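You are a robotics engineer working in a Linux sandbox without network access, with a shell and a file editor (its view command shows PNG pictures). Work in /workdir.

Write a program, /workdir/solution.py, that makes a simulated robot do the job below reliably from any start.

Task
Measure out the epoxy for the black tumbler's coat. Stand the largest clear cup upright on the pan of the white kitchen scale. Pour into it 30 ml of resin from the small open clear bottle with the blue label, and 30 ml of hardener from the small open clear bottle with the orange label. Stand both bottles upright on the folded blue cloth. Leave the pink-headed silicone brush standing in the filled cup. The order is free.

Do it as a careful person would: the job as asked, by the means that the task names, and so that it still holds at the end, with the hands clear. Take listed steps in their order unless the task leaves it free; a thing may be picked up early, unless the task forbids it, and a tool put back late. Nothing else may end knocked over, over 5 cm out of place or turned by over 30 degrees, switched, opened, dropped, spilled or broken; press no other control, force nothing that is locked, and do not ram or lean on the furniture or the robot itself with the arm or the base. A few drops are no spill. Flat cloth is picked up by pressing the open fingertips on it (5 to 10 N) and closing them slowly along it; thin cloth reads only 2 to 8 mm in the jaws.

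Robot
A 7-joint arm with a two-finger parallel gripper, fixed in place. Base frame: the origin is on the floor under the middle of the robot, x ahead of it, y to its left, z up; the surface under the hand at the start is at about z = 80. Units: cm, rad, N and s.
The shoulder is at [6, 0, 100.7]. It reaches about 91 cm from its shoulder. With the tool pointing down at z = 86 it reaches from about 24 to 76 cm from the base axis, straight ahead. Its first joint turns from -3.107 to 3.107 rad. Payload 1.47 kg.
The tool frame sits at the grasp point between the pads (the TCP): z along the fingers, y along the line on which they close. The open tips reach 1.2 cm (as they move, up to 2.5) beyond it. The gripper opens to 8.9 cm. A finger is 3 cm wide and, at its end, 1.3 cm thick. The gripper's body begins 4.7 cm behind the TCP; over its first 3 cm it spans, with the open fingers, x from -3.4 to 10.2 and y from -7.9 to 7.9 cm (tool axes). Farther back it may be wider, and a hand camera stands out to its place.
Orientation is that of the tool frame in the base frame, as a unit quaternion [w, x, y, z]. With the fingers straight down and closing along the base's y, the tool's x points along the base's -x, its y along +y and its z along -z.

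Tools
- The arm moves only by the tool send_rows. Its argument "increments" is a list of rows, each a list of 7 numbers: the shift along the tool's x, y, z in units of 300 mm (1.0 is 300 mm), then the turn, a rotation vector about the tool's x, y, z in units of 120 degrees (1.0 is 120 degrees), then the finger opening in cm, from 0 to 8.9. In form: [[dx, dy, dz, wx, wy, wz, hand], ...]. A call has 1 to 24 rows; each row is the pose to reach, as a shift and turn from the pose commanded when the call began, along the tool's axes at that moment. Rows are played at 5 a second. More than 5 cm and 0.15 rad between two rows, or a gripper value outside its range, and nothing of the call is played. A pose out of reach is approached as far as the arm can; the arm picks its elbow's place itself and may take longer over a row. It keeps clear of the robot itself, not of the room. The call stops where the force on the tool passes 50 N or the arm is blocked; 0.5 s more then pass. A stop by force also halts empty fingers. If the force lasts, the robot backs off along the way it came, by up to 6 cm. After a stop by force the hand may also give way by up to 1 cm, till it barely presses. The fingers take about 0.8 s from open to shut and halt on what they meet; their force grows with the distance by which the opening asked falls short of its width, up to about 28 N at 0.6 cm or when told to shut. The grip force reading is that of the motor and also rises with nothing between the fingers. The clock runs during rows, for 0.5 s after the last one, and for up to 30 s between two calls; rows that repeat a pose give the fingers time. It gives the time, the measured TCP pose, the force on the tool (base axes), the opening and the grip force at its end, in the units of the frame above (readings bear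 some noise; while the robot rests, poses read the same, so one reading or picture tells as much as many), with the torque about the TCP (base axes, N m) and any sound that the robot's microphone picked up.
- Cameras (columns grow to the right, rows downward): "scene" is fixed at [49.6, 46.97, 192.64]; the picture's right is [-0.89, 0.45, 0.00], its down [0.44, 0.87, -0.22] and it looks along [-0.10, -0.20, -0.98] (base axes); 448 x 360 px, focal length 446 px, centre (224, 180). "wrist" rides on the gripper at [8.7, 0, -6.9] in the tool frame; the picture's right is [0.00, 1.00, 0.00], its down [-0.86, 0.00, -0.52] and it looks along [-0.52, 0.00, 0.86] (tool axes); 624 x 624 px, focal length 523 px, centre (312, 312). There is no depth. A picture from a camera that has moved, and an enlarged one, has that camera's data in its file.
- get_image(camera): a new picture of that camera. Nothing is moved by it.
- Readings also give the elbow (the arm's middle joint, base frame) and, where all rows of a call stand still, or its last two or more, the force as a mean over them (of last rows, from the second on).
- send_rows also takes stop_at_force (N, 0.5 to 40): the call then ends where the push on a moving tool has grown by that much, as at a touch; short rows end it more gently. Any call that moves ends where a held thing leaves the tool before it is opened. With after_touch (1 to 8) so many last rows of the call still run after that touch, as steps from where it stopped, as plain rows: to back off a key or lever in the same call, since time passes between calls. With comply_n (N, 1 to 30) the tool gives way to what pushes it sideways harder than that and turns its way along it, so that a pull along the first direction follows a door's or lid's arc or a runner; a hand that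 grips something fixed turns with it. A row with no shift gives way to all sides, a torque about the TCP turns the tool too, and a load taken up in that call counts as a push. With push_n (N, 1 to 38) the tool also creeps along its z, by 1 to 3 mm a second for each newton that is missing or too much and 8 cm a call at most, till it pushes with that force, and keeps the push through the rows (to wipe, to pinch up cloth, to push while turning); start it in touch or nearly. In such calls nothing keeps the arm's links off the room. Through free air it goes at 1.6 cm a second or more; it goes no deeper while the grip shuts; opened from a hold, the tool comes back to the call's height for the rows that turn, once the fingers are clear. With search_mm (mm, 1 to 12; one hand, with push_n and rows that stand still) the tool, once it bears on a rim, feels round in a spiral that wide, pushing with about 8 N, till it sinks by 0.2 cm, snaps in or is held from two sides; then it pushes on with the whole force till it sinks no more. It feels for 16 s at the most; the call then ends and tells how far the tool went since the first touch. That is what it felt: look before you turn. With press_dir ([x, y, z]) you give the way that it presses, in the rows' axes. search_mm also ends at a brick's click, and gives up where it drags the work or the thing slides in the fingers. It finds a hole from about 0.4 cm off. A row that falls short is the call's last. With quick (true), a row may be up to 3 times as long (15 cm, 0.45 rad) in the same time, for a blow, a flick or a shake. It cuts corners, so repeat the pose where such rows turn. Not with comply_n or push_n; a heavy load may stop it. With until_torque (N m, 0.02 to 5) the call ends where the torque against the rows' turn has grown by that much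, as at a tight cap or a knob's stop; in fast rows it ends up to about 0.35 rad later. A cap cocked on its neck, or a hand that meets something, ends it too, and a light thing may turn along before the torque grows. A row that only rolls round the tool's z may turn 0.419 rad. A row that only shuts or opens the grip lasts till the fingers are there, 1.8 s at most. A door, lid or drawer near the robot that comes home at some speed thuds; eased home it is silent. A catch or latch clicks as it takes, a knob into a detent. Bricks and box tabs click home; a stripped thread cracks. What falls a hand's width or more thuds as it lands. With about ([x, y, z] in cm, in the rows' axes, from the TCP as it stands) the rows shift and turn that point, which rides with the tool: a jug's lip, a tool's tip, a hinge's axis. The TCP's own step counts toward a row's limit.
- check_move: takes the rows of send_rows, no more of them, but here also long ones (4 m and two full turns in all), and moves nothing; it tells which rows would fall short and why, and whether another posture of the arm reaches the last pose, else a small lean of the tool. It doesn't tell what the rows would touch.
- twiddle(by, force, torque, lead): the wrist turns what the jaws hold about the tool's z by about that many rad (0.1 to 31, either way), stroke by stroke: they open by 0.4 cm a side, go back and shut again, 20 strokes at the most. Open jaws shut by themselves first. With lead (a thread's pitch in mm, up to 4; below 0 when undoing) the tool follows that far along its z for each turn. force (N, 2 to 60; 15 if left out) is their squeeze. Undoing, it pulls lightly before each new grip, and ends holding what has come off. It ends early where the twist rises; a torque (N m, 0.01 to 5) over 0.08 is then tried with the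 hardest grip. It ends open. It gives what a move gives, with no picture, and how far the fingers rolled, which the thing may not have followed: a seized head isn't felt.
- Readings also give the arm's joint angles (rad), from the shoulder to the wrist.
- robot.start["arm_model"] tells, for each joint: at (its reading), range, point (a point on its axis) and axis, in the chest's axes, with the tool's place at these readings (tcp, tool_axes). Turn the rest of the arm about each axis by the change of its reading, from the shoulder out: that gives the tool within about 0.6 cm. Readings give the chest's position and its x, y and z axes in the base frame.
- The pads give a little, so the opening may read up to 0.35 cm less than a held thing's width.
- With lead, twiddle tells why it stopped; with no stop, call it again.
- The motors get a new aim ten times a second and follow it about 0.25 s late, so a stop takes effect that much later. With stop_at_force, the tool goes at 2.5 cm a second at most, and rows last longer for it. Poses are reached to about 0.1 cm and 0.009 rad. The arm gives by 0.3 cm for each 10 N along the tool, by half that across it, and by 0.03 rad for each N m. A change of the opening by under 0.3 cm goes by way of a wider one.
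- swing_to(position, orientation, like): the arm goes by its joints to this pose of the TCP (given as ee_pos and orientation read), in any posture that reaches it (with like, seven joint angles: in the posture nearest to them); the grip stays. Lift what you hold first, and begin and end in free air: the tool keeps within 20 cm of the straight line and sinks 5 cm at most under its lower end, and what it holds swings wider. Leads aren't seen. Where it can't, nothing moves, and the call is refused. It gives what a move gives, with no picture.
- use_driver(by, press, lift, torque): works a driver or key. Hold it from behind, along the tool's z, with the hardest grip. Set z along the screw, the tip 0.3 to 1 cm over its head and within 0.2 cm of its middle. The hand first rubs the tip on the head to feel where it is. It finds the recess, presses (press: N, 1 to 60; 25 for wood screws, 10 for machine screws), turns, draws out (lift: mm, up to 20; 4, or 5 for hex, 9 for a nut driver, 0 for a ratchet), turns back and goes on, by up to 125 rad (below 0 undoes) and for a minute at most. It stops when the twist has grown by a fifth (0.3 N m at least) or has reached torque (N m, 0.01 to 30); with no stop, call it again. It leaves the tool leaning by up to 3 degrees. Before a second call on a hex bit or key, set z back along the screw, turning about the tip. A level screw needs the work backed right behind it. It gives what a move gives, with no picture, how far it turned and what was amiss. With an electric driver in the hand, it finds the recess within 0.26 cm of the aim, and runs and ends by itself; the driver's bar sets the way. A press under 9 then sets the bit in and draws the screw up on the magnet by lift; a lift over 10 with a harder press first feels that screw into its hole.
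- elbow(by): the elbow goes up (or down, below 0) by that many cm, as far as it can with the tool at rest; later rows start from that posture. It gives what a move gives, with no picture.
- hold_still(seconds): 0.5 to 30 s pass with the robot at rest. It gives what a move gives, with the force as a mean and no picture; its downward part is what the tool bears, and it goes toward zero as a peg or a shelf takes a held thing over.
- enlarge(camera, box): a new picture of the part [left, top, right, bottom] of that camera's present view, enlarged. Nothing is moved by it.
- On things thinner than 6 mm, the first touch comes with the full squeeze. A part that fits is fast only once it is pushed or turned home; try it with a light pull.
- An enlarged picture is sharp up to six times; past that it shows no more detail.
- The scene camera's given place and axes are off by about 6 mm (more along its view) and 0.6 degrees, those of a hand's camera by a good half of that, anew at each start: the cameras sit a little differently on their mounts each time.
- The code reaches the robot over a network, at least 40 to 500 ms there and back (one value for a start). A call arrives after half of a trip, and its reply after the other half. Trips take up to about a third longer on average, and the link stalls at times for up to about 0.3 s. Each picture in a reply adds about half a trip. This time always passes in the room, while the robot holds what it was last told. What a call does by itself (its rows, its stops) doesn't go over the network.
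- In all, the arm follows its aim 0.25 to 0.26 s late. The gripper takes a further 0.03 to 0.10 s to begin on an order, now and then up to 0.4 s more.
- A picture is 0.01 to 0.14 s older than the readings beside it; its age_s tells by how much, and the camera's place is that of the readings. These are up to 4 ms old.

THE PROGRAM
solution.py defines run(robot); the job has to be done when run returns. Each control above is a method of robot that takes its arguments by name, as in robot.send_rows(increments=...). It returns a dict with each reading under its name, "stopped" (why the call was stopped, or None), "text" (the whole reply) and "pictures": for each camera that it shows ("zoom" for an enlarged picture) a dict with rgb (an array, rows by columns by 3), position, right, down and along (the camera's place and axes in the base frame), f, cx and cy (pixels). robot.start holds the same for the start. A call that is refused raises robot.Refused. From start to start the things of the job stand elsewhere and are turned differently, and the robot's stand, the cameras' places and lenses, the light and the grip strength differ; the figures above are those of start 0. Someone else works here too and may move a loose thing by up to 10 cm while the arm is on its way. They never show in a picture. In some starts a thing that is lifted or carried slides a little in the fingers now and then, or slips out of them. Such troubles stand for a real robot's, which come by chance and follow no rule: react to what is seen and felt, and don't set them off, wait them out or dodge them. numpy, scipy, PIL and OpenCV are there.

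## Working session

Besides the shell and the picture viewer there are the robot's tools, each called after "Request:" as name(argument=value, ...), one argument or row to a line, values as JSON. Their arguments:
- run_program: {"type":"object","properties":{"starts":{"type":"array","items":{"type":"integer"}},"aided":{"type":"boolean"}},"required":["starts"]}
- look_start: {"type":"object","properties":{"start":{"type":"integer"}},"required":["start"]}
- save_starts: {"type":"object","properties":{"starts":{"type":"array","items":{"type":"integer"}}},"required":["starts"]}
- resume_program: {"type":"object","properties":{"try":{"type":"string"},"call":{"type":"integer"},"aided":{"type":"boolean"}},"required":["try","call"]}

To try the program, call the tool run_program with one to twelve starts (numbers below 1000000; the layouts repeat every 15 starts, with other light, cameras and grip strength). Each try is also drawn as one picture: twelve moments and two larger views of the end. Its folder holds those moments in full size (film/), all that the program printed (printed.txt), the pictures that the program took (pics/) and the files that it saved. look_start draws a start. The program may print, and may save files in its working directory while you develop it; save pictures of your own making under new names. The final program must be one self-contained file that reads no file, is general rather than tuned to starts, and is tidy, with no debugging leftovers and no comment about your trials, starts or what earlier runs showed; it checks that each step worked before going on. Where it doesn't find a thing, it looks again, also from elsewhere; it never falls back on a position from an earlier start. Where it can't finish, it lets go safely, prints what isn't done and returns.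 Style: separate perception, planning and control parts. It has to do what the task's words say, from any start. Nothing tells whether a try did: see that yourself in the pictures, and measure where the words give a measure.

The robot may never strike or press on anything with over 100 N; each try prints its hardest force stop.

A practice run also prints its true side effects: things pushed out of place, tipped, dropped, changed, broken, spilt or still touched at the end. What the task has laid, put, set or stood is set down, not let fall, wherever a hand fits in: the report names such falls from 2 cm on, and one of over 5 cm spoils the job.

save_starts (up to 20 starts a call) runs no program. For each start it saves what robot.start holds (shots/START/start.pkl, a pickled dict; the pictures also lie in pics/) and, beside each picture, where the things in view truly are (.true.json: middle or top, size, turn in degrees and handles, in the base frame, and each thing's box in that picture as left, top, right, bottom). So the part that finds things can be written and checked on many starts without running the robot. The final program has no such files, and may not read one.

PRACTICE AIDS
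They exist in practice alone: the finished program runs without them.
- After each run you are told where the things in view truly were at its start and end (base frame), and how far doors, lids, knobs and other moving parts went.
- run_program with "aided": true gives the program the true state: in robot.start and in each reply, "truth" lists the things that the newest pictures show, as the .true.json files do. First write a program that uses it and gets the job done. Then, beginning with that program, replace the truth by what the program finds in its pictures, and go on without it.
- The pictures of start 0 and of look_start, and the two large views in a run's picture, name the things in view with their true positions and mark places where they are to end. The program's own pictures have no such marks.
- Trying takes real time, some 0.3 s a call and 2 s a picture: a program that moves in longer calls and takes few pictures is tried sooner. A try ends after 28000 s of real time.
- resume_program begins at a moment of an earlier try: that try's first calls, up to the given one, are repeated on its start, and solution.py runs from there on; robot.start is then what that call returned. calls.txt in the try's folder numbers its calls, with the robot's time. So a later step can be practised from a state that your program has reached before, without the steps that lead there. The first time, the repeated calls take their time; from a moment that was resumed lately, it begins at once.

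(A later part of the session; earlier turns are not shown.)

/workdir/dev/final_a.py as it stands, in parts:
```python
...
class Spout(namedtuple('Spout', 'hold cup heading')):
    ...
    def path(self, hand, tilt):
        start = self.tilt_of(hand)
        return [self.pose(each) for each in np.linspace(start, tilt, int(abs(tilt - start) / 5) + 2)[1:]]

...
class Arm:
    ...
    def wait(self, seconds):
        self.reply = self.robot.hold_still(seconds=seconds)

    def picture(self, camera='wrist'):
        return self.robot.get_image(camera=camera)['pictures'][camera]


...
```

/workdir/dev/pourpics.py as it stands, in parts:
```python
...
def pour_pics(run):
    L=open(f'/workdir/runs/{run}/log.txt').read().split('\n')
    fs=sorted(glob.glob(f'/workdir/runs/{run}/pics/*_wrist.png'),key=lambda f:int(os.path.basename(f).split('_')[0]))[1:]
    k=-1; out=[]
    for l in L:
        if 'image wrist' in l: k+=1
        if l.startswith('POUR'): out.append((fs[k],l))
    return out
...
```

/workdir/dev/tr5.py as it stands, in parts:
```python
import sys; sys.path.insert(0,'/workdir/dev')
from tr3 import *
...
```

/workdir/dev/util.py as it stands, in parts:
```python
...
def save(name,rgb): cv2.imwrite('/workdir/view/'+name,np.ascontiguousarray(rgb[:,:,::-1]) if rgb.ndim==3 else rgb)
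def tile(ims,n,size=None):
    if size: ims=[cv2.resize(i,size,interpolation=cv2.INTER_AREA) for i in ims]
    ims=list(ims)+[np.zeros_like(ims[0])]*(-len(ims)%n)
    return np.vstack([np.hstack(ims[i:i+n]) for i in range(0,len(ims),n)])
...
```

Request:
run_program(
  starts=[300,301,302,303,304,305,306,307,308,309,310,311],
)

```text
start 300: the program ran to its end; ended at 443 s after 250 calls; force stops 0; side effects: none; picture: runs/039_start300/film.png
truly, at the start (base frame, cm): large mixing cup middle [67.7, 19.2, 84.5], turned -126.0 degrees; kitchen scale pan top [50.0, 35.9, 81.8], turned -45.0 degrees; fast resin bottle middle [27.8, 40.7, 86.9], turned -146.0 degrees; folded cleaning cloth middle [21.0, 57.5, 81.0], turned -122.0 degrees; fast hardener bottle middle [64.3, 29.4, 86.9], turned -47.0 degrees; silicone brush middle [67.7, 2.7, 80.5], turned -45.0 degrees; big cup top [67.7, 19.2, 80.4], turned -126.0 degrees; kitchen scale tare button middle [46.6, 24.7, 81.9], slid to -0.0 (shut 0.0, open 0.2); kitchen scale middle [48.8, 34.7, 80.9], turned -45.0 degrees; mixing cup middle [45.6, 62.6, 83.3], turned -48.0 degrees
truly, at the end (base frame, cm): large mixing cup middle [50.2, 36.2, 86.3], turned -106.0 degrees; kitchen scale pan top [50.0, 35.9, 81.8], turned -45.0 degrees; fast resin bottle middle [17.7, 59.6, 88.9], turned -130.0 degrees; folded cleaning cloth middle [21.0, 57.5, 81.0], turned -122.0 degrees; fast hardener bottle middle [21.9, 52.8, 88.9], turned 0.0 degrees; silicone brush middle [48.5, 37.4, 89.0], turned -127.0 degrees; big cup top [50.2, 36.2, 82.2], turned -106.0 degrees; kitchen scale middle [48.8, 34.7, 80.9], turned -45.0 degrees; kitchen scale tare button middle [46.6, 24.7, 81.9], slid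 to -0.0 (shut 0.0, open 0.2); mixing cup middle [45.6, 62.6, 83.3], turned -48.0 degrees; cup turner middle [71.8, 55.4, 86.9], turned -45.0 degrees; turner arm middle [78.1, 49.2, 89.6], turned 135.0 degrees; mixing cup middle [40.3, 69.3, 83.3], turned -63.0 degrees
truly, parts that move: kitchen scale tare button slides from 0 (shut) to 2 (open) mm: -0 at the start, -0 to -0 on the way, -0 at the end; drive socket turns from 0 (shut) to 360 (open) degrees: 0 at the start, 0 to 0 on the way, 0 at the end
Poured: 31 g of resin, 30 g of hardener
Done.

start 301: the program ran to its end; ended at 418 s after 257 calls; force stops 0; side effects: none; picture: runs/039_start301/film.png
truly, at the start (base frame, cm): large mixing cup middle [70.4, 16.4, 84.5], turned -97.0 degrees; kitchen scale pan top [46.5, 32.4, 81.8], turned -45.0 degrees; fast resin bottle middle [28.5, 35.9, 86.9], turned -128.0 degrees; folded cleaning cloth middle [18.0, 56.1, 81.0], turned -158.0 degrees; fast hardener bottle middle [56.5, 12.3, 86.9], turned -133.0 degrees; silicone brush middle [64.1, -0.8, 80.5], turned -45.0 degrees; big cup top [70.4, 16.4, 80.4], turned -97.0 degrees; kitchen scale tare button middle [43.1, 21.2, 81.9], slid to -0.0 (shut 0.0, open 0.2)
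truly, at the end (base frame, cm): large mixing cup middle [46.5, 32.6, 86.3], turned -67.0 degrees; kitchen scale pan top [46.5, 32.4, 81.8], turned -45.0 degrees; fast resin bottle middle [13.4, 58.1, 88.9], turned -104.0 degrees; folded cleaning cloth middle [18.0, 56.1, 81.0], turned -158.0 degrees; fast hardener bottle middle [22.4, 54.3, 88.9], turned -73.0 degrees; silicone brush middle [45.0, 33.8, 88.9], turned -127.0 degrees; big cup top [46.5, 32.6, 82.2], turned -67.0 degrees; kitchen scale middle [45.2, 31.1, 80.9], turned -45.0 degrees; kitchen scale tare button middle [43.1, 21.2, 81.9], slid to -0.0 (shut 0.0, open 0.2); mixing cup middle [42.0, 59.1, 83.3], turned -48.0 degrees; turner switch middle [59.8, 60.4, 94.1], turned to -12.0 degrees (shut -12.0, open 12.0); drive socket middle [63.4, 56.8, 89.6], turned to 0.0 degrees (shut 0.0, open 360.0); cup turner middle [68.3, 51.9, 86.9], turned -45.0 degrees; turner arm middle [74.6, 45.6, 89.6], turned 135.0 degrees; mixing cup middle [36.7, 65.8, 83.3], turned -63.0 degrees
truly, parts that move: kitchen scale tare button slides from 0 (shut) to 2 (open) mm: -0 at the start, -0 to -0 on the way, -0 at the end; turner switch turns from -12 (shut) to 12 (open) degrees: -12 at the start, -12 to -12 on the way, -12 at the end; drive socket turns from 0 (shut) to 360 (open) degrees: 0 at the start, 0 to 0 on the way, 0 at the end
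Poured: 32 g of resin, 30 g of hardener
Done.

start 302: the program ran to its end; ended at 408 s after 249 calls; force stops 0; side effects: none; picture: runs/039_start302/film.png
truly, at the start (base frame, cm): large mixing cup middle [59.6, 10.4, 84.5], turned -139.0 degrees; kitchen scale pan top [46.5, 32.4, 81.8], turned -45.0 degrees; fast resin bottle middle [36.5, 48.2, 86.9], turned 18.0 degrees; folded cleaning cloth middle [16.6, 55.1, 81.0], turned 65.0 degrees; fast hardener bottle middle [51.8, 16.2, 86.9], turned 154.0 degrees; silicone brush middle [64.1, -0.8, 80.5], turned -45.0 degrees; big cup top [59.6, 10.4, 80.4], turned -139.0 degrees; kitchen scale tare button middle [43.1, 21.2, 81.9], slid to -0.0 (shut 0.0, open 0.2)
truly, at the end (base frame, cm): large mixing cup middle [46.9, 32.3, 86.3], turned -114.0 degrees; kitchen scale pan top [46.5, 32.4, 81.8], turned -45.0 degrees; fast resin bottle middle [13.4, 56.6, 88.9], turned 43.0 degrees; folded cleaning cloth middle [16.6, 55.1, 81.0], turned 65.0 degrees; fast hardener bottle middle [18.4, 50.3, 88.9], turned -150.0 degrees; silicone brush middle [45.3, 33.6, 88.9], turned -128.0 degrees; big cup top [46.9, 32.3, 82.2], turned -114.0 degrees; kitchen scale middle [45.2, 31.1, 80.9], turned -45.0 degrees; kitchen scale tare button middle [43.1, 21.2, 81.9], slid to -0.0 (shut 0.0, open 0.2); mixing cup middle [42.0, 59.1, 83.3], turned -48.0 degrees; cup turner middle [68.3, 51.9, 86.9], turned -45.0 degrees; mixing cup middle [36.7, 65.8, 83.3], turned -63.0 degrees
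truly, parts that move: kitchen scale tare button slides from 0 (shut) to 2 (open) mm: -0 at the start, -0 to -0 on the way, -0 at the end; turner switch turns from -12 (shut) to 12 (open) degrees: -12 at the start, -12 to -12 on the way, -12 at the end; drive socket turns from 0 (shut) to 360 (open) degrees: 0 at the start, 0 to 0 on the way, 0 at the end
Poured: 31 g of resin, 30 g of hardener
Done.

start 303: the program ran to its end; ended at 403 s after 254 calls; force stops 0; side effects: none; picture: runs/039_start303/film.png
truly, at the start (base frame, cm): large mixing cup middle [55.4, 24.0, 84.5], turned -67.0 degrees; kitchen scale pan top [46.5, 39.5, 81.8], turned -45.0 degrees; fast resin bottle middle [39.1, 52.4, 86.9], turned 12.0 degrees; folded cleaning cloth middle [18.9, 59.1, 81.0], turned -170.0 degrees; fast hardener bottle middle [60.3, 11.8, 86.9], turned 82.0 degrees; silicone brush middle [64.1, 6.2, 80.5], turned -45.0 degrees; big cup top [55.4, 24.0, 80.4], turned -67.0 degrees; kitchen scale tare button middle [43.1, 28.2, 81.9], slid to -0.0 (shut 0.0, open 0.2)
truly, at the end (base frame, cm): large mixing cup middle [46.6, 39.6, 86.3], turned -54.0 degrees; kitchen scale pan top [46.5, 39.5, 81.8], turned -45.0 degrees; fast resin bottle middle [15.0, 61.9, 88.9], turned 37.0 degrees; folded cleaning cloth middle [18.9, 59.1, 81.0], turned -170.0 degrees; fast hardener bottle middle [23.0, 56.3, 88.9], turned 142.0 degrees; silicone brush middle [44.9, 40.8, 89.0], turned -124.0 degrees; big cup top [46.6, 39.6, 82.2], turned -54.0 degrees; kitchen scale tare button middle [43.1, 28.2, 81.9], slid to -0.0 (shut 0.0, open 0.2); kitchen scale middle [45.2, 38.2, 80.9], turned -45.0 degrees; mixing cup middle [42.0, 66.1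, 83.3], turned -48.0 degrees; turner switch middle [59.8, 67.4, 94.1], turned to -12.0 degrees (shut -12.0, open 12.0); drive socket middle [63.4, 63.9, 89.6], turned to 0.0 degrees (shut 0.0, open 360.0); cup turner middle [68.3, 58.9, 86.9], turned -45.0 degrees; turner arm middle [74.6, 52.7, 89.6], turned 135.0 degrees; mixing cup middle [36.7, 72.8, 83.3], turned -63.0 degrees
truly, parts that move: kitchen scale tare button slides from 0 (shut) to 2 (open) mm: -0 at the start, -0 to -0 on the way, -0 at the end; turner switch turns from -12 (shut) to 12 (open) degrees: -12 at the start, -12 to -12 on the way, -12 at the end; drive socket turns from 0 (shut) to 360 (open) degrees: 0 at the start, 0 to 0 on the way, 0 at the end
Poured: 31 g of resin, 31 g of hardener
Done.

start 304: the program ran to its end; ended at 424 s after 249 calls; force stops 0; side effects: none; picture: runs/039_start304/film.png
truly, at the start (base frame, cm): large mixing cup middle [80.3, 16.7, 84.5], turned 25.0 degrees; kitchen scale pan top [46.5, 39.5, 81.8], turned -45.0 degrees; fast resin bottle middle [30.5, 47.9, 86.9], turned 94.0 degrees; folded cleaning cloth middle [18.1, 61.5, 81.0], turned 142.0 degrees; fast hardener bottle middle [58.6, 25.8, 86.9], turned -71.0 degrees; silicone brush middle [64.1, 6.2, 80.5], turned -45.0 degrees; big cup top [80.3, 16.7, 80.4], turned 25.0 degrees; kitchen scale tare button middle [43.1, 28.2, 81.9], slid to -0.0 (shut 0.0, open 0.2); kitchen scale middle [45.2, 38.2, 80.9], turned -45.0 degrees
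truly, at the end (base frame, cm): large mixing cup middle [46.8, 39.5, 86.3], turned 55.0 degrees; fast resin bottle middle [13.2, 61.1, 88.9], turned 114.0 degrees; folded cleaning cloth middle [18.1, 61.5, 81.0], turned 142.0 degrees; fast hardener bottle middle [18.7, 56.7, 88.9], turned -9.0 degrees; silicone brush middle [45.0, 40.4, 88.9], turned -124.0 degrees; big cup top [46.8, 39.5, 82.2], turned 55.0 degrees; kitchen scale tare button middle [43.1, 28.2, 81.9], slid to -0.0 (shut 0.0, open 0.2); kitchen scale middle [45.2, 38.2, 80.9], turned -45.0 degrees; turner switch middle [59.8, 67.4, 94.1], turned to -12.0 degrees (shut -12.0, open 12.0); mixing cup middle [42.0, 66.1, 83.3], turned -48.0 degrees; drive socket middle [63.4, 63.9, 89.6], turned to 0.0 degrees (shut 0.0, open 360.0); cup turner middle [68.3, 58.9, 86.9], turned -45.0 degrees; turner arm middle [74.6, 52.7, 89.6], turned 135.0 degrees; mixing cup middle [36.7, 72.8, 83.3], turned -63.0 degrees
truly, parts that move: kitchen scale tare button slides from 0 (shut) to 2 (open) mm: -0 at the start, -0 to -0 on the way, -0 at the end; turner switch turns from -12 (shut) to 12 (open) degrees: -12 at the start, -12 to -12 on the way, -12 at the end; drive socket turns from 0 (shut) to 360 (open) degrees: 0 at the start, 0 to 0 on the way, 0 at the end
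Poured: 31 g of resin, 30 g of hardener
Done.

start 305: the program ran to its end; ended at 418 s after 266 calls; force stops 0; side effects: none; picture: runs/039_start305/film.png
truly, at the start (base frame, cm): large mixing cup middle [73.8, -5.3, 84.5], turned 6.0 degrees; kitchen scale pan top [43.0, 28.8, 81.8], turned -45.0 degrees; fast resin bottle middle [27.3, 39.3, 86.9], turned -116.0 degrees; folded cleaning cloth middle [14.0, 50.8, 81.0], turned 45.0 degrees; fast hardener bottle middle [55.2, 8.4, 86.9], turned 54.0 degrees; silicone brush middle [60.6, -4.4, 80.5], turned -45.0 degrees; big cup top [73.8, -5.3, 80.4], turned 6.0 degrees; turner switch middle [56.3, 56.8, 94.1], turned to -12.0 degrees (shut -12.0, open 12.0); kitchen scale middle [41.7, 27.6, 80.9], turned -45.0 degrees; mixing cup middle [38.5, 55.5, 83.3], turned -49.0 degrees; drive socket middle [59.9, 53.3, 89.6], turned to 0.0 degrees (shut 0.0, open 360.0); kitchen scale tare button middle [39.5, 17.6, 81.9], slid to -0.0 (shut 0.0, open 0.2); cup turner middle [64.8, 48.3, 86.9], turned -45.0 degrees
truly, at the end (base frame, cm): large mixing cup middle [43.1, 28.8, 86.3], turned 47.0 degrees; kitchen scale pan top [43.0, 28.8, 81.8], turned -45.0 degrees; fast resin bottle middle [11.4, 53.4, 88.9], turned -94.0 degrees; folded cleaning cloth middle [14.0, 50.8, 81.0], turned 45.0 degrees; fast hardener bottle middle [16.5, 47.9, 88.9], turned 123.0 degrees; silicone brush middle [41.5, 30.0, 89.0], turned -132.0 degrees; big cup top [43.1, 28.8, 82.2], turned 47.0 degrees; kitchen scale middle [41.7, 27.6, 80.9], turned -45.0 degrees; kitchen scale tare button middle [39.5, 17.6, 81.9], slid to -0.0 (shut 0.0, open 0.2); mixing cup middle [38.5, 55.5, 83.3],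 turned -49.0 degrees; turner switch middle [56.3, 56.8, 94.1], turned to -12.0 degrees (shut -12.0, open 12.0); drive socket middle [59.9, 53.3, 89.6], turned to 0.0 degrees (shut 0.0, open 360.0); cup turner middle [64.8, 48.3, 86.9], turned -45.0 degrees; turner arm middle [71.1, 42.1, 89.6], turned 135.0 degrees; mixing cup middle [33.2, 62.2, 83.3], turned -63.0 degrees
truly, parts that move: turner switch turns from -12 (shut) to 12 (open) degrees: -12 at the start, -12 to -12 on the way, -12 at the end; drive socket turns from 0 (shut) to 360 (open) degrees: 0 at the start, 0 to 0 on the way, 0 at the end; kitchen scale tare button slides from 0 (shut) to 2 (open) mm: -0 at the start, -0 to -0 on the way, -0 at the end
Poured: 31 g of resin, 30 g of hardener
Done.

start 306: the program ran to its end; ended at 440 s after 299 calls; force stops 0; side effects: none; picture: runs/039_start306/film.png
truly, at the start (base frame, cm): large mixing cup middle [60.3, 16.1, 84.5], turned -69.0 degrees; kitchen scale pan top [43.0, 28.9, 81.8], turned -45.0 degrees; fast resin bottle middle [22.0, 35.5, 86.9], turned 171.0 degrees; folded cleaning cloth middle [11.2, 50.0, 81.0], turned -42.0 degrees; fast hardener bottle middle [72.1, 7.2, 86.9], turned -75.0 degrees; silicone brush middle [60.6, -4.4, 80.5], turned -45.0 degrees; big cup top [60.3, 16.1, 80.4], turned -69.0 degrees
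truly, at the end (base frame, cm): large mixing cup middle [42.9, 29.4, 86.3], turned -43.0 degrees; kitchen scale pan top [43.0, 28.9, 81.8], turned -45.0 degrees; fast resin bottle middle [11.0, 54.9, 88.9], turned -170.0 degrees; folded cleaning cloth middle [11.2, 50.0, 81.0], turned -42.0 degrees; fast hardener bottle middle [15.9, 50.6, 88.9], turned 4.0 degrees; silicone brush middle [41.3, 30.5, 89.0], turned -103.0 degrees; big cup top [42.9, 29.4, 82.2], turned -43.0 degrees; kitchen scale middle [41.7, 27.6, 80.9], turned -45.0 degrees; kitchen scale tare button middle [39.5, 17.6, 81.9], slid to -0.0 (shut 0.0, open 0.2); mixing cup middle [38.5, 55.5, 83.3], turned -48.0 degrees; turner switch middle [56.2, 56.8, 94.1], turned to -12.0 degrees (shut -12.0, open 12.0); drive socket middle [59.9, 53.3, 89.6], turned to 0.0 degrees (shut 0.0, open 360.0); cup turner middle [64.7, 48.3, 86.9], turned -45.0 degrees; turner arm middle [71.0, 42.1, 89.6], turned 135.0 degrees; mixing cup middle [33.2, 62.2, 83.3], turned -63.0 degrees
truly, parts that move: turner switch turns from -12 (shut) to 12 (open) degrees: -12 at the start, -12 to -12 on the way, -12 at the end; drive socket turns from 0 (shut) to 360 (open) degrees: 0 at the start, 0 to 0 on the way, 0 at the end; kitchen scale tare button slides from 0 (shut) to 2 (open) mm: -0 at the start, -0 to -0 on the way, -0 at the end
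Setback: the brush is not in the fingers
Poured: 31 g of resin, 30 g of hardener
Done.

start 307: the program ran to its end; ended at 423 s after 250 calls; force stops 0; side effects: none; picture: runs/039_start307/film.png
truly, at the start (base frame, cm): large mixing cup middle [60.1, 21.8, 84.5], turned 99.0 degrees; kitchen scale pan top [43.0, 35.9, 81.8], turned -45.0 degrees; fast resin bottle middle [21.8, 42.8, 86.9], turned -21.0 degrees; folded cleaning cloth middle [16.2, 58.7, 81.0], turned -45.0 degrees; fast hardener bottle middle [70.7, 10.9, 86.9], turned -28.0 degrees; silicone brush middle [60.6, 2.7, 80.5], turned -45.0 degrees; big cup top [60.1, 21.8, 80.4], turned 99.0 degrees
truly, at the end (base frame, cm): large mixing cup middle [42.9, 36.1, 86.3], turned 120.0 degrees; kitchen scale pan top [43.0, 35.9, 81.8], turned -45.0 degrees; fast resin bottle middle [11.6, 58.7, 88.9], turned -6.0 degrees; folded cleaning cloth middle [16.2, 58.7, 81.0], turned -45.0 degrees; fast hardener bottle middle [16.3, 53.8, 88.9], turned 43.0 degrees; silicone brush middle [41.1, 37.1, 89.0], turned -121.0 degrees; big cup top [42.9, 36.1, 82.2], turned 120.0 degrees; kitchen scale tare button middle [39.5, 24.7, 81.9], slid to -0.0 (shut 0.0, open 0.2); kitchen scale middle [41.7, 34.7, 80.9], turned -45.0 degrees; mixing cup middle [38.5, 62.6, 83.3], turned -48.0 degrees; turner switch middle [56.2, 63.9, 94.1], turned to -12.0 degrees (shut -12.0, open 12.0); drive socket middle [59.9, 60.4, 89.6], turned to 0.0 degrees (shut 0.0, open 360.0); cup turner middle [64.7, 55.4, 86.9], turned -45.0 degrees; turner arm middle [71.0, 49.2, 89.6], turned 135.0 degrees; mixing cup middle [33.2, 69.3, 83.3], turned -63.0 degrees
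truly, parts that move: turner switch turns from -12 (shut) to 12 (open) degrees: -12 at the start, -12 to -12 on the way, -12 at the end; drive socket turns from 0 (shut) to 360 (open) degrees: 0 at the start, 0 to 0 on the way, 0 at the end; kitchen scale tare button slides from 0 (shut) to 2 (open) mm: -0 at the start, -0 to -0 on the way, -0 at the end
Poured: 31 g of resin, 30 g of hardener
Done.

start 308: the program ran to its end; ended at 421 s after 249 calls; force stops 0; side effects: none; picture: runs/039_start308/film.png
truly, at the start (base frame, cm): large mixing cup middle [75.8, 17.7, 84.5], turned 151.0 degrees; kitchen scale pan top [46.5, 39.5, 81.8], turned -45.0 degrees; fast resin bottle middle [40.6, 54.8, 86.9], turned 115.0 degrees; folded cleaning cloth middle [20.6, 59.3, 81.0], turned 115.0 degrees; fast hardener bottle middle [48.8, 20.0, 86.9], turned -36.0 degrees; silicone brush middle [64.1, 6.2, 80.5], turned -45.0 degrees; big cup top [75.8, 17.7, 80.4], turned 151.0 degrees; kitchen scale middle [45.2, 38.2, 80.9], turned -45.0 degrees; kitchen scale tare button middle [43.1, 28.2, 81.9], slid to -0.0 (shut 0.0, open 0.2); mixing cup middle [42.0, 66.1, 83.3], turned -48.0 degrees; turner switch middle [59.8, 67.4, 94.1], turned to -12.0 degrees (shut -12.0, open 12.0)
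truly, at the end (base frame, cm): large mixing cup middle [46.8, 39.4, 86.3], turned 179.0 degrees; kitchen scale pan top [46.5, 39.5, 81.8], turned -45.0 degrees; fast resin bottle middle [16.2, 61.0, 88.9], turned 137.0 degrees; folded cleaning cloth middle [20.6, 59.3, 81.0], turned 115.0 degrees; fast hardener bottle middle [25.3, 57.5, 88.9], turned 11.0 degrees; silicone brush middle [44.9, 40.4, 89.0], turned -126.0 degrees; big cup top [46.8, 39.4, 82.2], turned 179.0 degrees; kitchen scale tare button middle [43.1, 28.2, 81.9], slid to -0.0 (shut 0.0, open 0.2); kitchen scale middle [45.2, 38.2, 80.9], turned -45.0 degrees; turner switch middle [59.8, 67.4, 94.1], turned to -12.0 degrees (shut -12.0, open 12.0); mixing cup middle [42.0, 66.1, 83.3], turned -48.0 degrees; drive socket middle [63.4, 63.9, 89.6], turned to 0.0 degrees (shut 0.0, open 360.0); cup turner middle [68.3, 58.9, 86.9], turned -45.0 degrees; turner arm middle [74.6, 52.7, 89.6], turned 135.0 degrees; mixing cup middle [36.7, 72.8, 83.3], turned -63.0 degrees
truly, parts that move: kitchen scale tare button slides from 0 (shut) to 2 (open) mm: -0 at the start, -0 to -0 on the way, -0 at the end; turner switch turns from -12 (shut) to 12 (open) degrees: -12 at the start, -12 to -12 on the way, -12 at the end; drive socket turns from 0 (shut) to 360 (open) degrees: 0 at the start, 0 to 0 on the way, 0 at the end
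Poured: 31 g of resin, 30 g of hardener
Done.

start 309: the program ran to its end; ended at 471 s after 283 calls; force stops 0; side effects: none; picture: runs/039_start309/film.png
truly, at the start (base frame, cm): large mixing cup middle [72.0, 24.6, 84.5], turned 41.0 degrees; kitchen scale pan top [50.0, 35.9, 81.8], turned -45.0 degrees; fast resin bottle middle [37.6, 43.7, 86.9], turned -15.0 degrees; folded cleaning cloth middle [18.1, 56.4, 81.0], turned 48.0 degrees; fast hardener bottle middle [62.2, 27.5, 86.9], turned 57.0 degrees; silicone brush middle [67.7, 2.7, 80.5], turned -45.0 degrees; big cup top [72.0, 24.6, 80.4], turned 41.0 degrees
truly, at the end (base frame, cm): large mixing cup middle [50.8, 35.9, 86.3], turned 31.0 degrees; kitchen scale pan top [50.0, 35.9, 81.8], turned -45.0 degrees; fast resin bottle middle [13.3, 56.2, 88.9], turned 17.0 degrees; folded cleaning cloth middle [18.1, 56.4, 81.0], turned 48.0 degrees; fast hardener bottle middle [18.2, 51.5, 88.9], turned 121.0 degrees; silicone brush middle [49.2, 37.0, 88.9], turned -129.0 degrees; big cup top [50.8, 35.9, 82.2], turned 31.0 degrees; kitchen scale middle [48.8, 34.7, 80.9], turned -45.0 degrees; kitchen scale tare button middle [46.6, 24.7, 81.9], slid to -0.0 (shut 0.0, open 0.2); mixing cup middle [45.6, 62.6, 83.3], turned -48.0 degrees; drive socket middle [66.9, 60.4, 89.6], turned to 0.0 degrees (shut 0.0, open 360.0); cup turner middle [71.8, 55.4, 86.9], turned -45.0 degrees; turner arm middle [78.1, 49.2, 89.6], turned 135.0 degrees; mixing cup middle [40.3, 69.3, 83.3], turned -63.0 degrees
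truly, parts that move: kitchen scale tare button slides from 0 (shut) to 2 (open) mm: -0 at the start, -0 to -0 on the way, -0 at the end; drive socket turns from 0 (shut) to 360 (open) degrees: 0 at the start, 0 to 0 on the way, 0 at the end; turner switch turns from -12 (shut) to 12 (open) degrees: -12 at the start, -12 to -12 on the way, -12 at the end
Setback: stopped in row 7: the held thing left the tool; the commanded pose is now the measured one
Poured: 32 g of resin, 30 g of hardener
Done.

start 310: the program ran to its end; ended at 497 s after 283 calls; force stops 0; side effects: none; picture: runs/039_start310/film.png
truly, at the start (base frame, cm): large mixing cup middle [64.3, 22.5, 84.5], turned 78.0 degrees; kitchen scale pan top [43.0, 35.9, 81.8], turned -45.0 degrees; fast resin bottle middle [34.0, 47.9, 86.9], turned -18.0 degrees; folded cleaning cloth middle [17.4, 56.2, 81.0], turned 145.0 degrees; fast hardener bottle middle [53.6, 11.5, 86.9], turned 131.0 degrees; silicone brush middle [60.6, 2.7, 80.5], turned -45.0 degrees; big cup top [64.3, 22.5, 80.4], turned 78.0 degrees
truly, at the end (base frame, cm): large mixing cup middle [42.8, 36.3, 86.3], turned 110.0 degrees; kitchen scale pan top [43.0, 35.9, 81.8], turned -45.0 degrees; fast resin bottle middle [12.8, 55.4, 88.9], turned 5.0 degrees; folded cleaning cloth middle [17.4, 56.2, 81.0], turned 145.0 degrees; fast hardener bottle middle [18.2, 51.3, 88.9], turned -156.0 degrees; silicone brush middle [41.0, 37.3, 88.9], turned -109.0 degrees; big cup top [42.8, 36.3, 82.2], turned 110.0 degrees; kitchen scale middle [41.7, 34.7, 80.9], turned -45.0 degrees; kitchen scale tare button middle [39.5, 24.7, 81.9], slid to -0.0 (shut 0.0, open 0.2); mixing cup middle [38.5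, 62.6, 83.3], turned -48.0 degrees; turner switch middle [56.2, 63.9, 94.1], turned to -12.0 degrees (shut -12.0, open 12.0); drive socket middle [59.9, 60.4, 89.6], turned to 0.0 degrees (shut 0.0, open 360.0); cup turner middle [64.7, 55.4, 86.9], turned -45.0 degrees; turner arm middle [71.0, 49.2, 89.6], turned 135.0 degrees; mixing cup middle [33.2, 69.3, 83.3], turned -63.0 degrees
truly, parts that move: turner switch turns from -12 (shut) to 12 (open) degrees: -12 at the start, -12 to -12 on the way, -12 at the end; kitchen scale tare button slides from 0 (shut) to 2 (open) mm: -0 at the start, -0 to -0 on the way, -0 at the end; drive socket turns from 0 (shut) to 360 (open) degrees: 0 at the start, 0 to 0 on the way, 0 at the end
Setback: the brush is not where it was
Poured: 31 g of resin, 30 g of hardener
Done.

start 311: the program ran to its end; ended at 387 s after 249 calls; force stops 0; side effects: none; picture: runs/039_start311/film.png
truly, at the start (base frame, cm): large mixing cup middle [62.8, 33.5, 84.5], turned -160.0 degrees; kitchen scale pan top [46.5, 39.5, 81.8], turned -45.0 degrees; fast resin bottle middle [23.7, 43.8, 86.9], turned 38.0 degrees; folded cleaning cloth middle [20.9, 63.1, 81.0], turned -147.0 degrees; fast hardener bottle middle [58.4, 19.5, 86.9], turned -36.0 degrees; silicone brush middle [64.1, 6.2, 80.5], turned -45.0 degrees; big cup top [62.8, 33.5, 80.4], turned -160.0 degrees
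truly, at the end (base frame, cm): large mixing cup middle [46.5, 39.7, 86.3], turned -146.0 degrees; kitchen scale pan top [46.5, 39.5, 81.8], turned -45.0 degrees; fast resin bottle middle [16.2, 64.2, 88.9], turned 50.0 degrees; folded cleaning cloth middle [20.9, 63.1, 81.0], turned -147.0 degrees; fast hardener bottle middle [25.6, 62.1, 88.9], turned 26.0 degrees; silicone brush middle [44.7, 40.7, 89.0], turned -123.0 degrees; big cup top [46.5, 39.7, 82.2], turned -146.0 degrees; kitchen scale tare button middle [43.1, 28.2, 81.9], slid to -0.0 (shut 0.0, open 0.2); kitchen scale middle [45.2, 38.2, 80.9], turned -45.0 degrees; mixing cup middle [42.0, 66.1, 83.3], turned -48.0 degrees; turner switch middle [59.8, 67.4, 94.1], turned to -12.0 degrees (shut -12.0, open 12.0); drive socket middle [63.4, 63.9, 89.6], turned to 0.0 degrees (shut 0.0, open 360.0); cup turner middle [68.3, 58.9, 86.9], turned -45.0 degrees; turner arm middle [74.6, 52.7, 89.6], turned 135.0 degrees; mixing cup middle [36.7, 72.8, 83.3], turned -63.0 degrees
truly, parts that move: turner switch turns from -12 (shut) to 12 (open) degrees: -12 at the start, -12 to -12 on the way, -12 at the end; kitchen scale tare button slides from 0 (shut) to 2 (open) mm: -0 at the start, -0 to -0 on the way, -0 at the end; drive socket turns from 0 (shut) to 360 (open) degrees: 0 at the start, 0 to 0 on the way, 0 at the end
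Poured: 31 g of resin, 30 g of hardener
Done.
```

```bash
cd /workdir; ls runs/039_start300/film; cat > /tmp/v.py <<'E'
import sys,glob,cv2,numpy as np
sys.path.insert(0,'/workdir/dev'); from util import *
A=[];B=[]
for s in range(300,312):
    d=f'/workdir/runs/039_start{s}'
    w=sorted(glob.glob(d+'/pics/*_wrist.png'))[-1]
    im=cv2.resize(cv2.imread(w)[:,:,::-1].copy(),(380,380),interpolation=cv2.INTER_AREA); cv2.putText(im,str(s),(5,22),0,0.7,(255,0,0),2); A.append(im)
    f=sorted(glob.glob(d+'/film/*'))
    im=cv2.imread([x for x in f if x.endswith('png')][11] if len(f)>11 else f[-1])[:,:,::-1].copy(); cv2.putText(im,str(s),(5,22),0,0.7,(255,0,0),2); B.append(cv2.resize(im,(448,360)))
save('fin_w.png',tile(A,4)); save('fin_s.png',tile(B,4))
E
python3 /tmp/v.py
```

```text
00_0s.png
01_32s.png
02_55s.png
03_73s.png
04_97s.png
05_128s.png
06_162s.png
07_207s.png
08_249s.png
09_292s.png
10_367s.png
11_443s.png
```

View /workdir/view/fin_w.png

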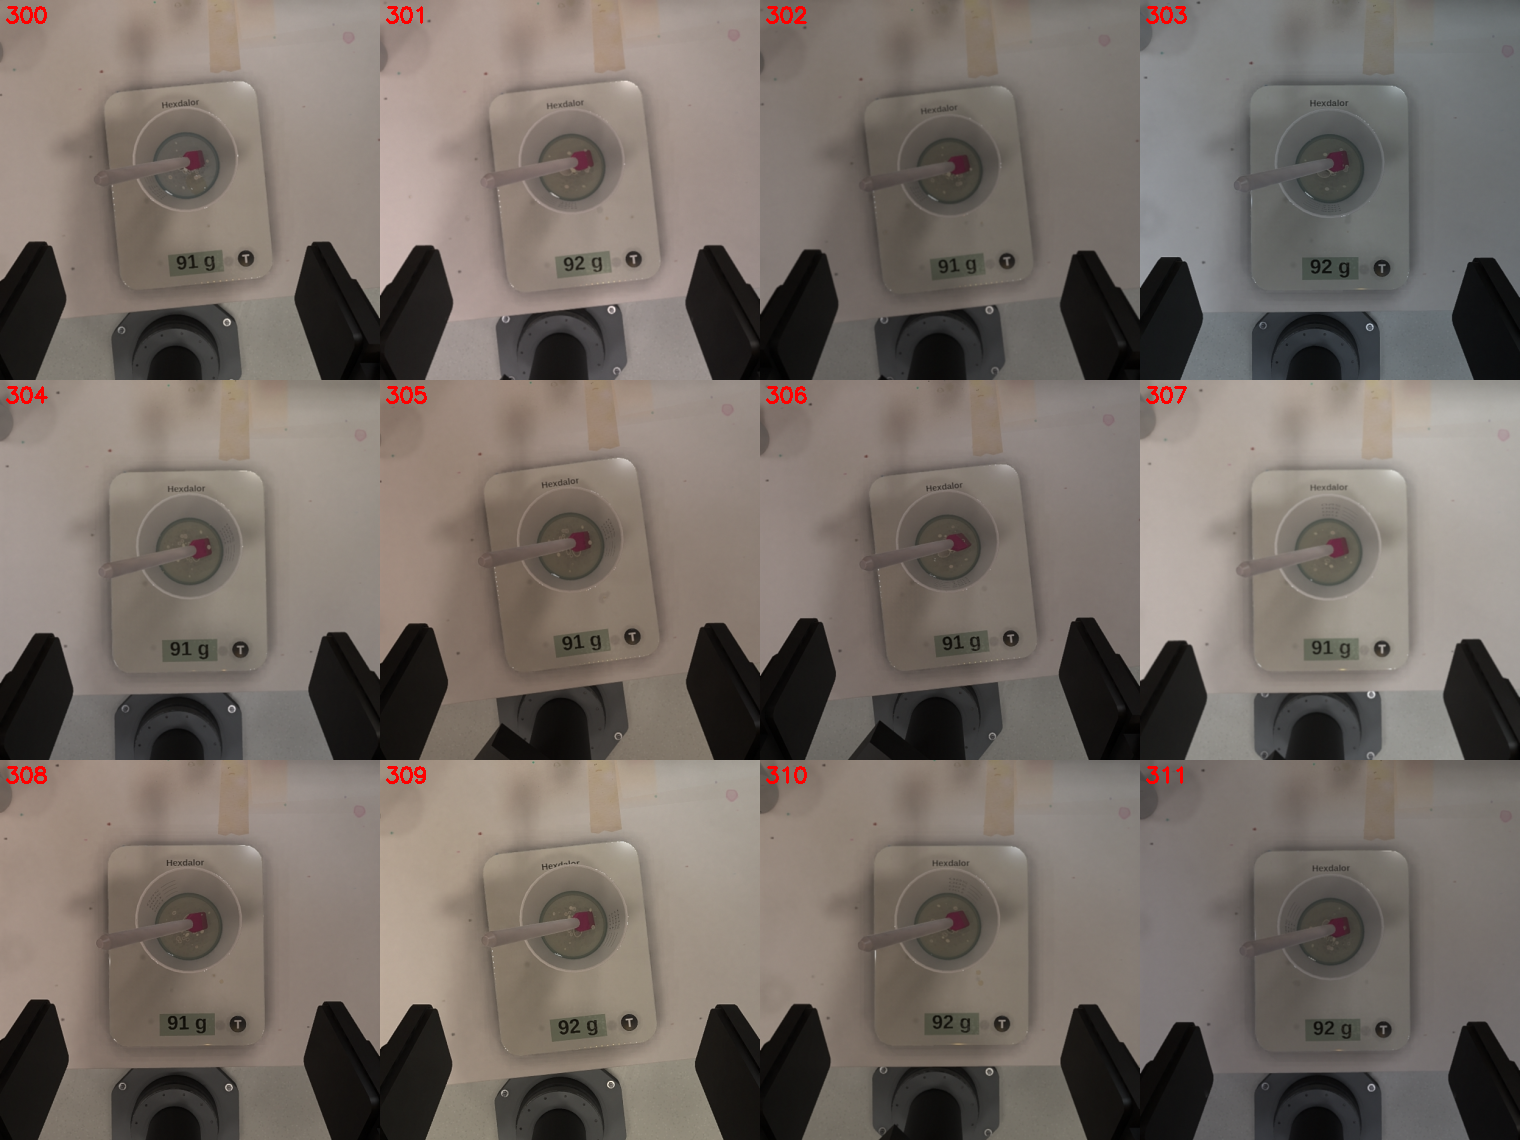

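View /workdir/view/fin_s.png

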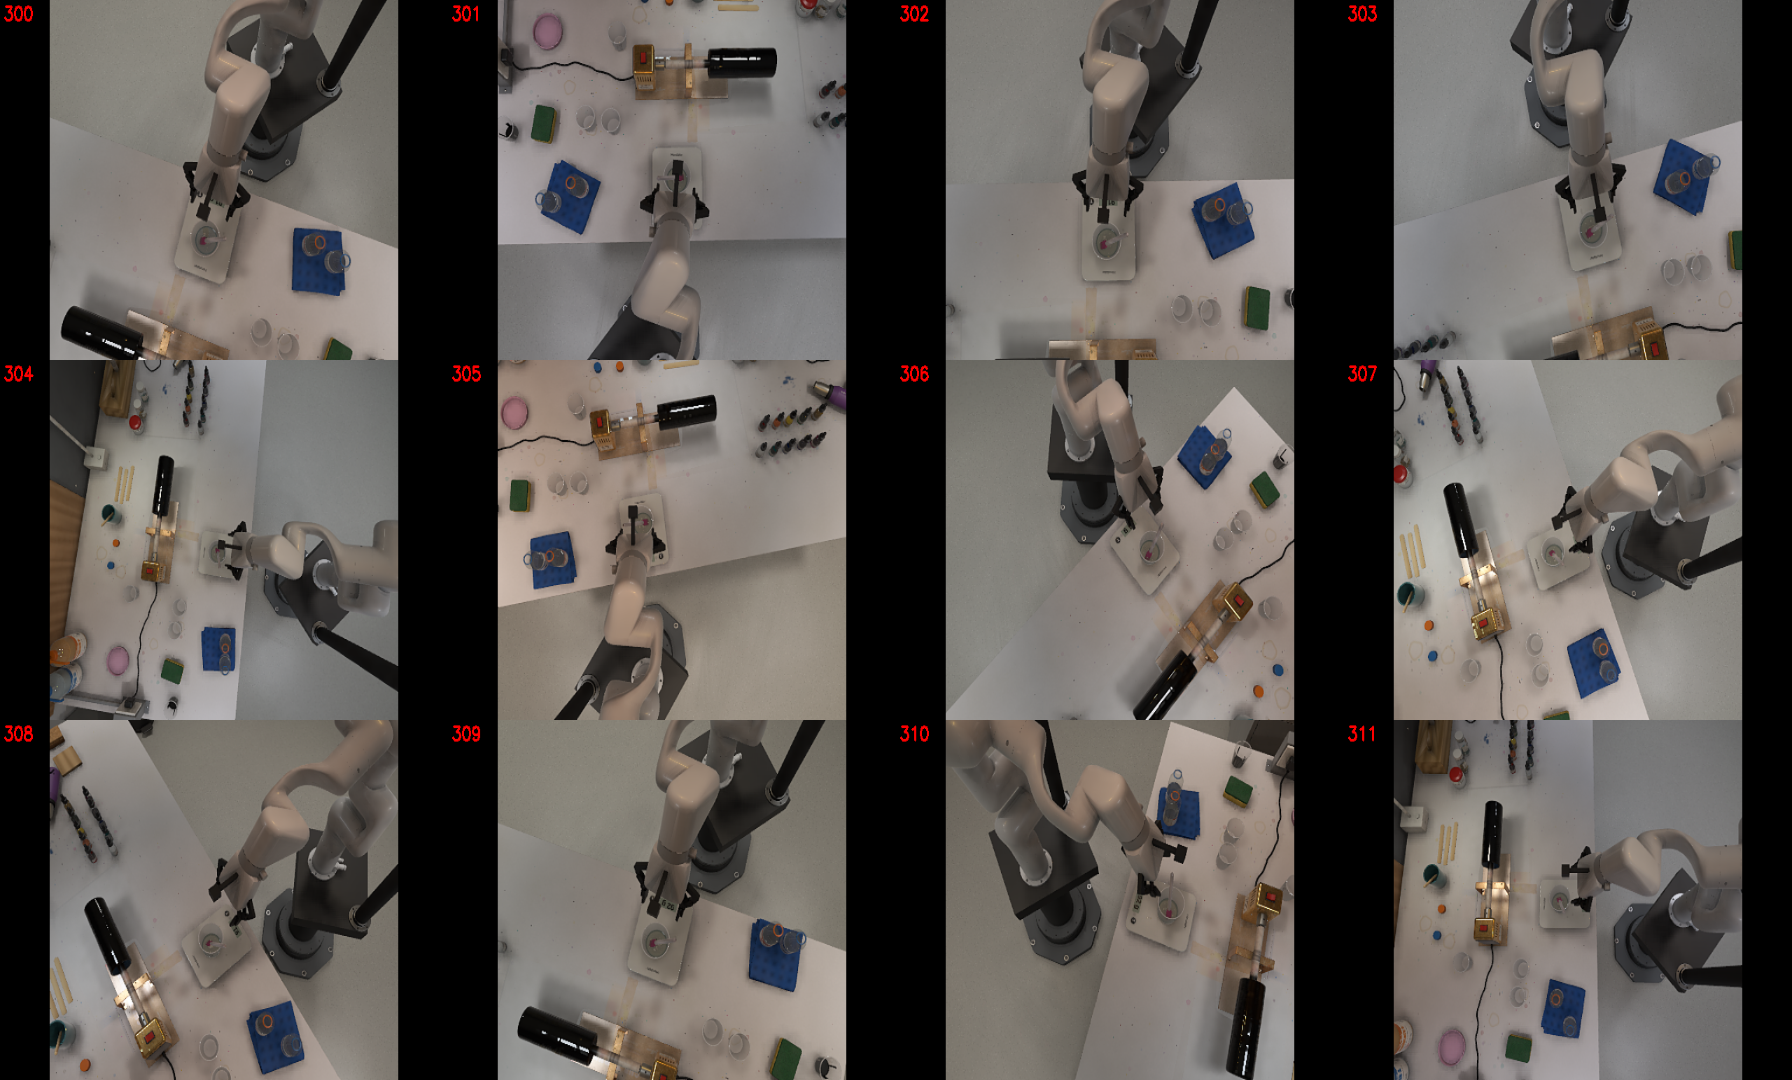

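```bash
cd /workdir; cat > /tmp/w.py <<'E'
import sys,glob,cv2,numpy as np,re
sys.path.insert(0,'/workdir/dev'); from util import *
def around(d,n,before,after):
    fs=sorted(glob.glob(d+'/pics/*_wrist.png')); num=lambda f:int(f.split('/')[-1][:3])
    sel=[f for f in fs if num(f)<n][-before:]+[f for f in fs if num(f)>n][:after]
    out=[]
    for f in sel:
        im=cv2.resize(cv2.imread(f)[:,:,::-1].copy(),(250,250),interpolation=cv2.INTER_AREA); cv2.putText(im,d[-3:]+':'+f.split('/')[-1][:3],(5,18),0,0.55,(255,0,0),2); out.append(im)
    return out
rows=[]
for d in sys.argv[1:]:
    c=[l.split() for l in open(d+'/calls.txt') if l[0].isdigit()]
    # a make_safe wait is a hold_still that does not follow a picture
    ev=[int(c[i][0]) for i in range(1,len(c)) if c[i][-1]=='hold_still' and c[i-1][-1]!='get_image']
    print(d,ev)
    for n in ev: rows+=around(d,n,2,4)
save('ev.png',tile(rows,6))
E
python3 /tmp/w.py runs/039_start306 runs/039_start309; head -3 runs/039_start306/calls.txt
```

```text
runs/039_start306 [232]
runs/039_start309 [84]
1 2.9 s swing_to
2 2.9 s get_image
3 8.1 s swing_to
```

View /workdir/view/ev.png

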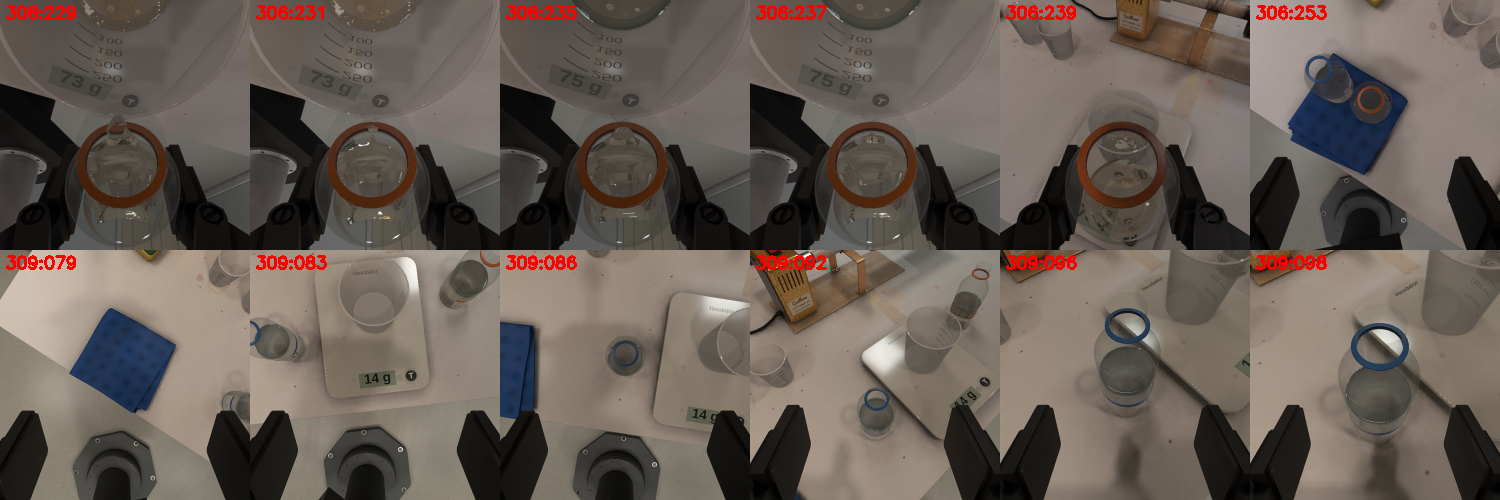

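```bash
cd /workdir; cat > /tmp/w.py <<'E'
import sys,glob,cv2,numpy as np,re
sys.path.insert(0,'/workdir/dev'); from util import *
rows=[]
for d in sys.argv[1:]:
    c=[l.split() for l in open(d+'/calls.txt') if l[0].isdigit()]
    fs=[f for f in sorted(glob.glob(d+'/pics/*.png')) if '/000_' not in f]
    ev=[i for i in range(1,len(c)) if c[i][-1]=='hold_still' and c[i-1][-1]!='get_image']
    print(d,[c[i] for i in ev],len(fs),sum(x[-1]=='get_image' for x in c))
    for i in ev:
        k=sum(x[-1]=='get_image' for x in c[:i])
        for f in fs[k-2:k+4]:
            im=cv2.resize(cv2.imread(f)[:,:,::-1].copy(),(250,250),interpolation=cv2.INTER_AREA); cv2.putText(im,d[-3:]+':'+f.split('/')[-1][:3],(5,18),0,0.55,(255,0,0),2); rows.append(im)
save('ev.png',tile(rows,6))
E
python3 /tmp/w.py runs/039_start306 runs/039_start309
```

```text
runs/039_start306 [['232', '356.8', 's', 'hold_still']] 86 86
runs/039_start309 [['84', '143.4', 's', 'hold_still']] 83 83
```

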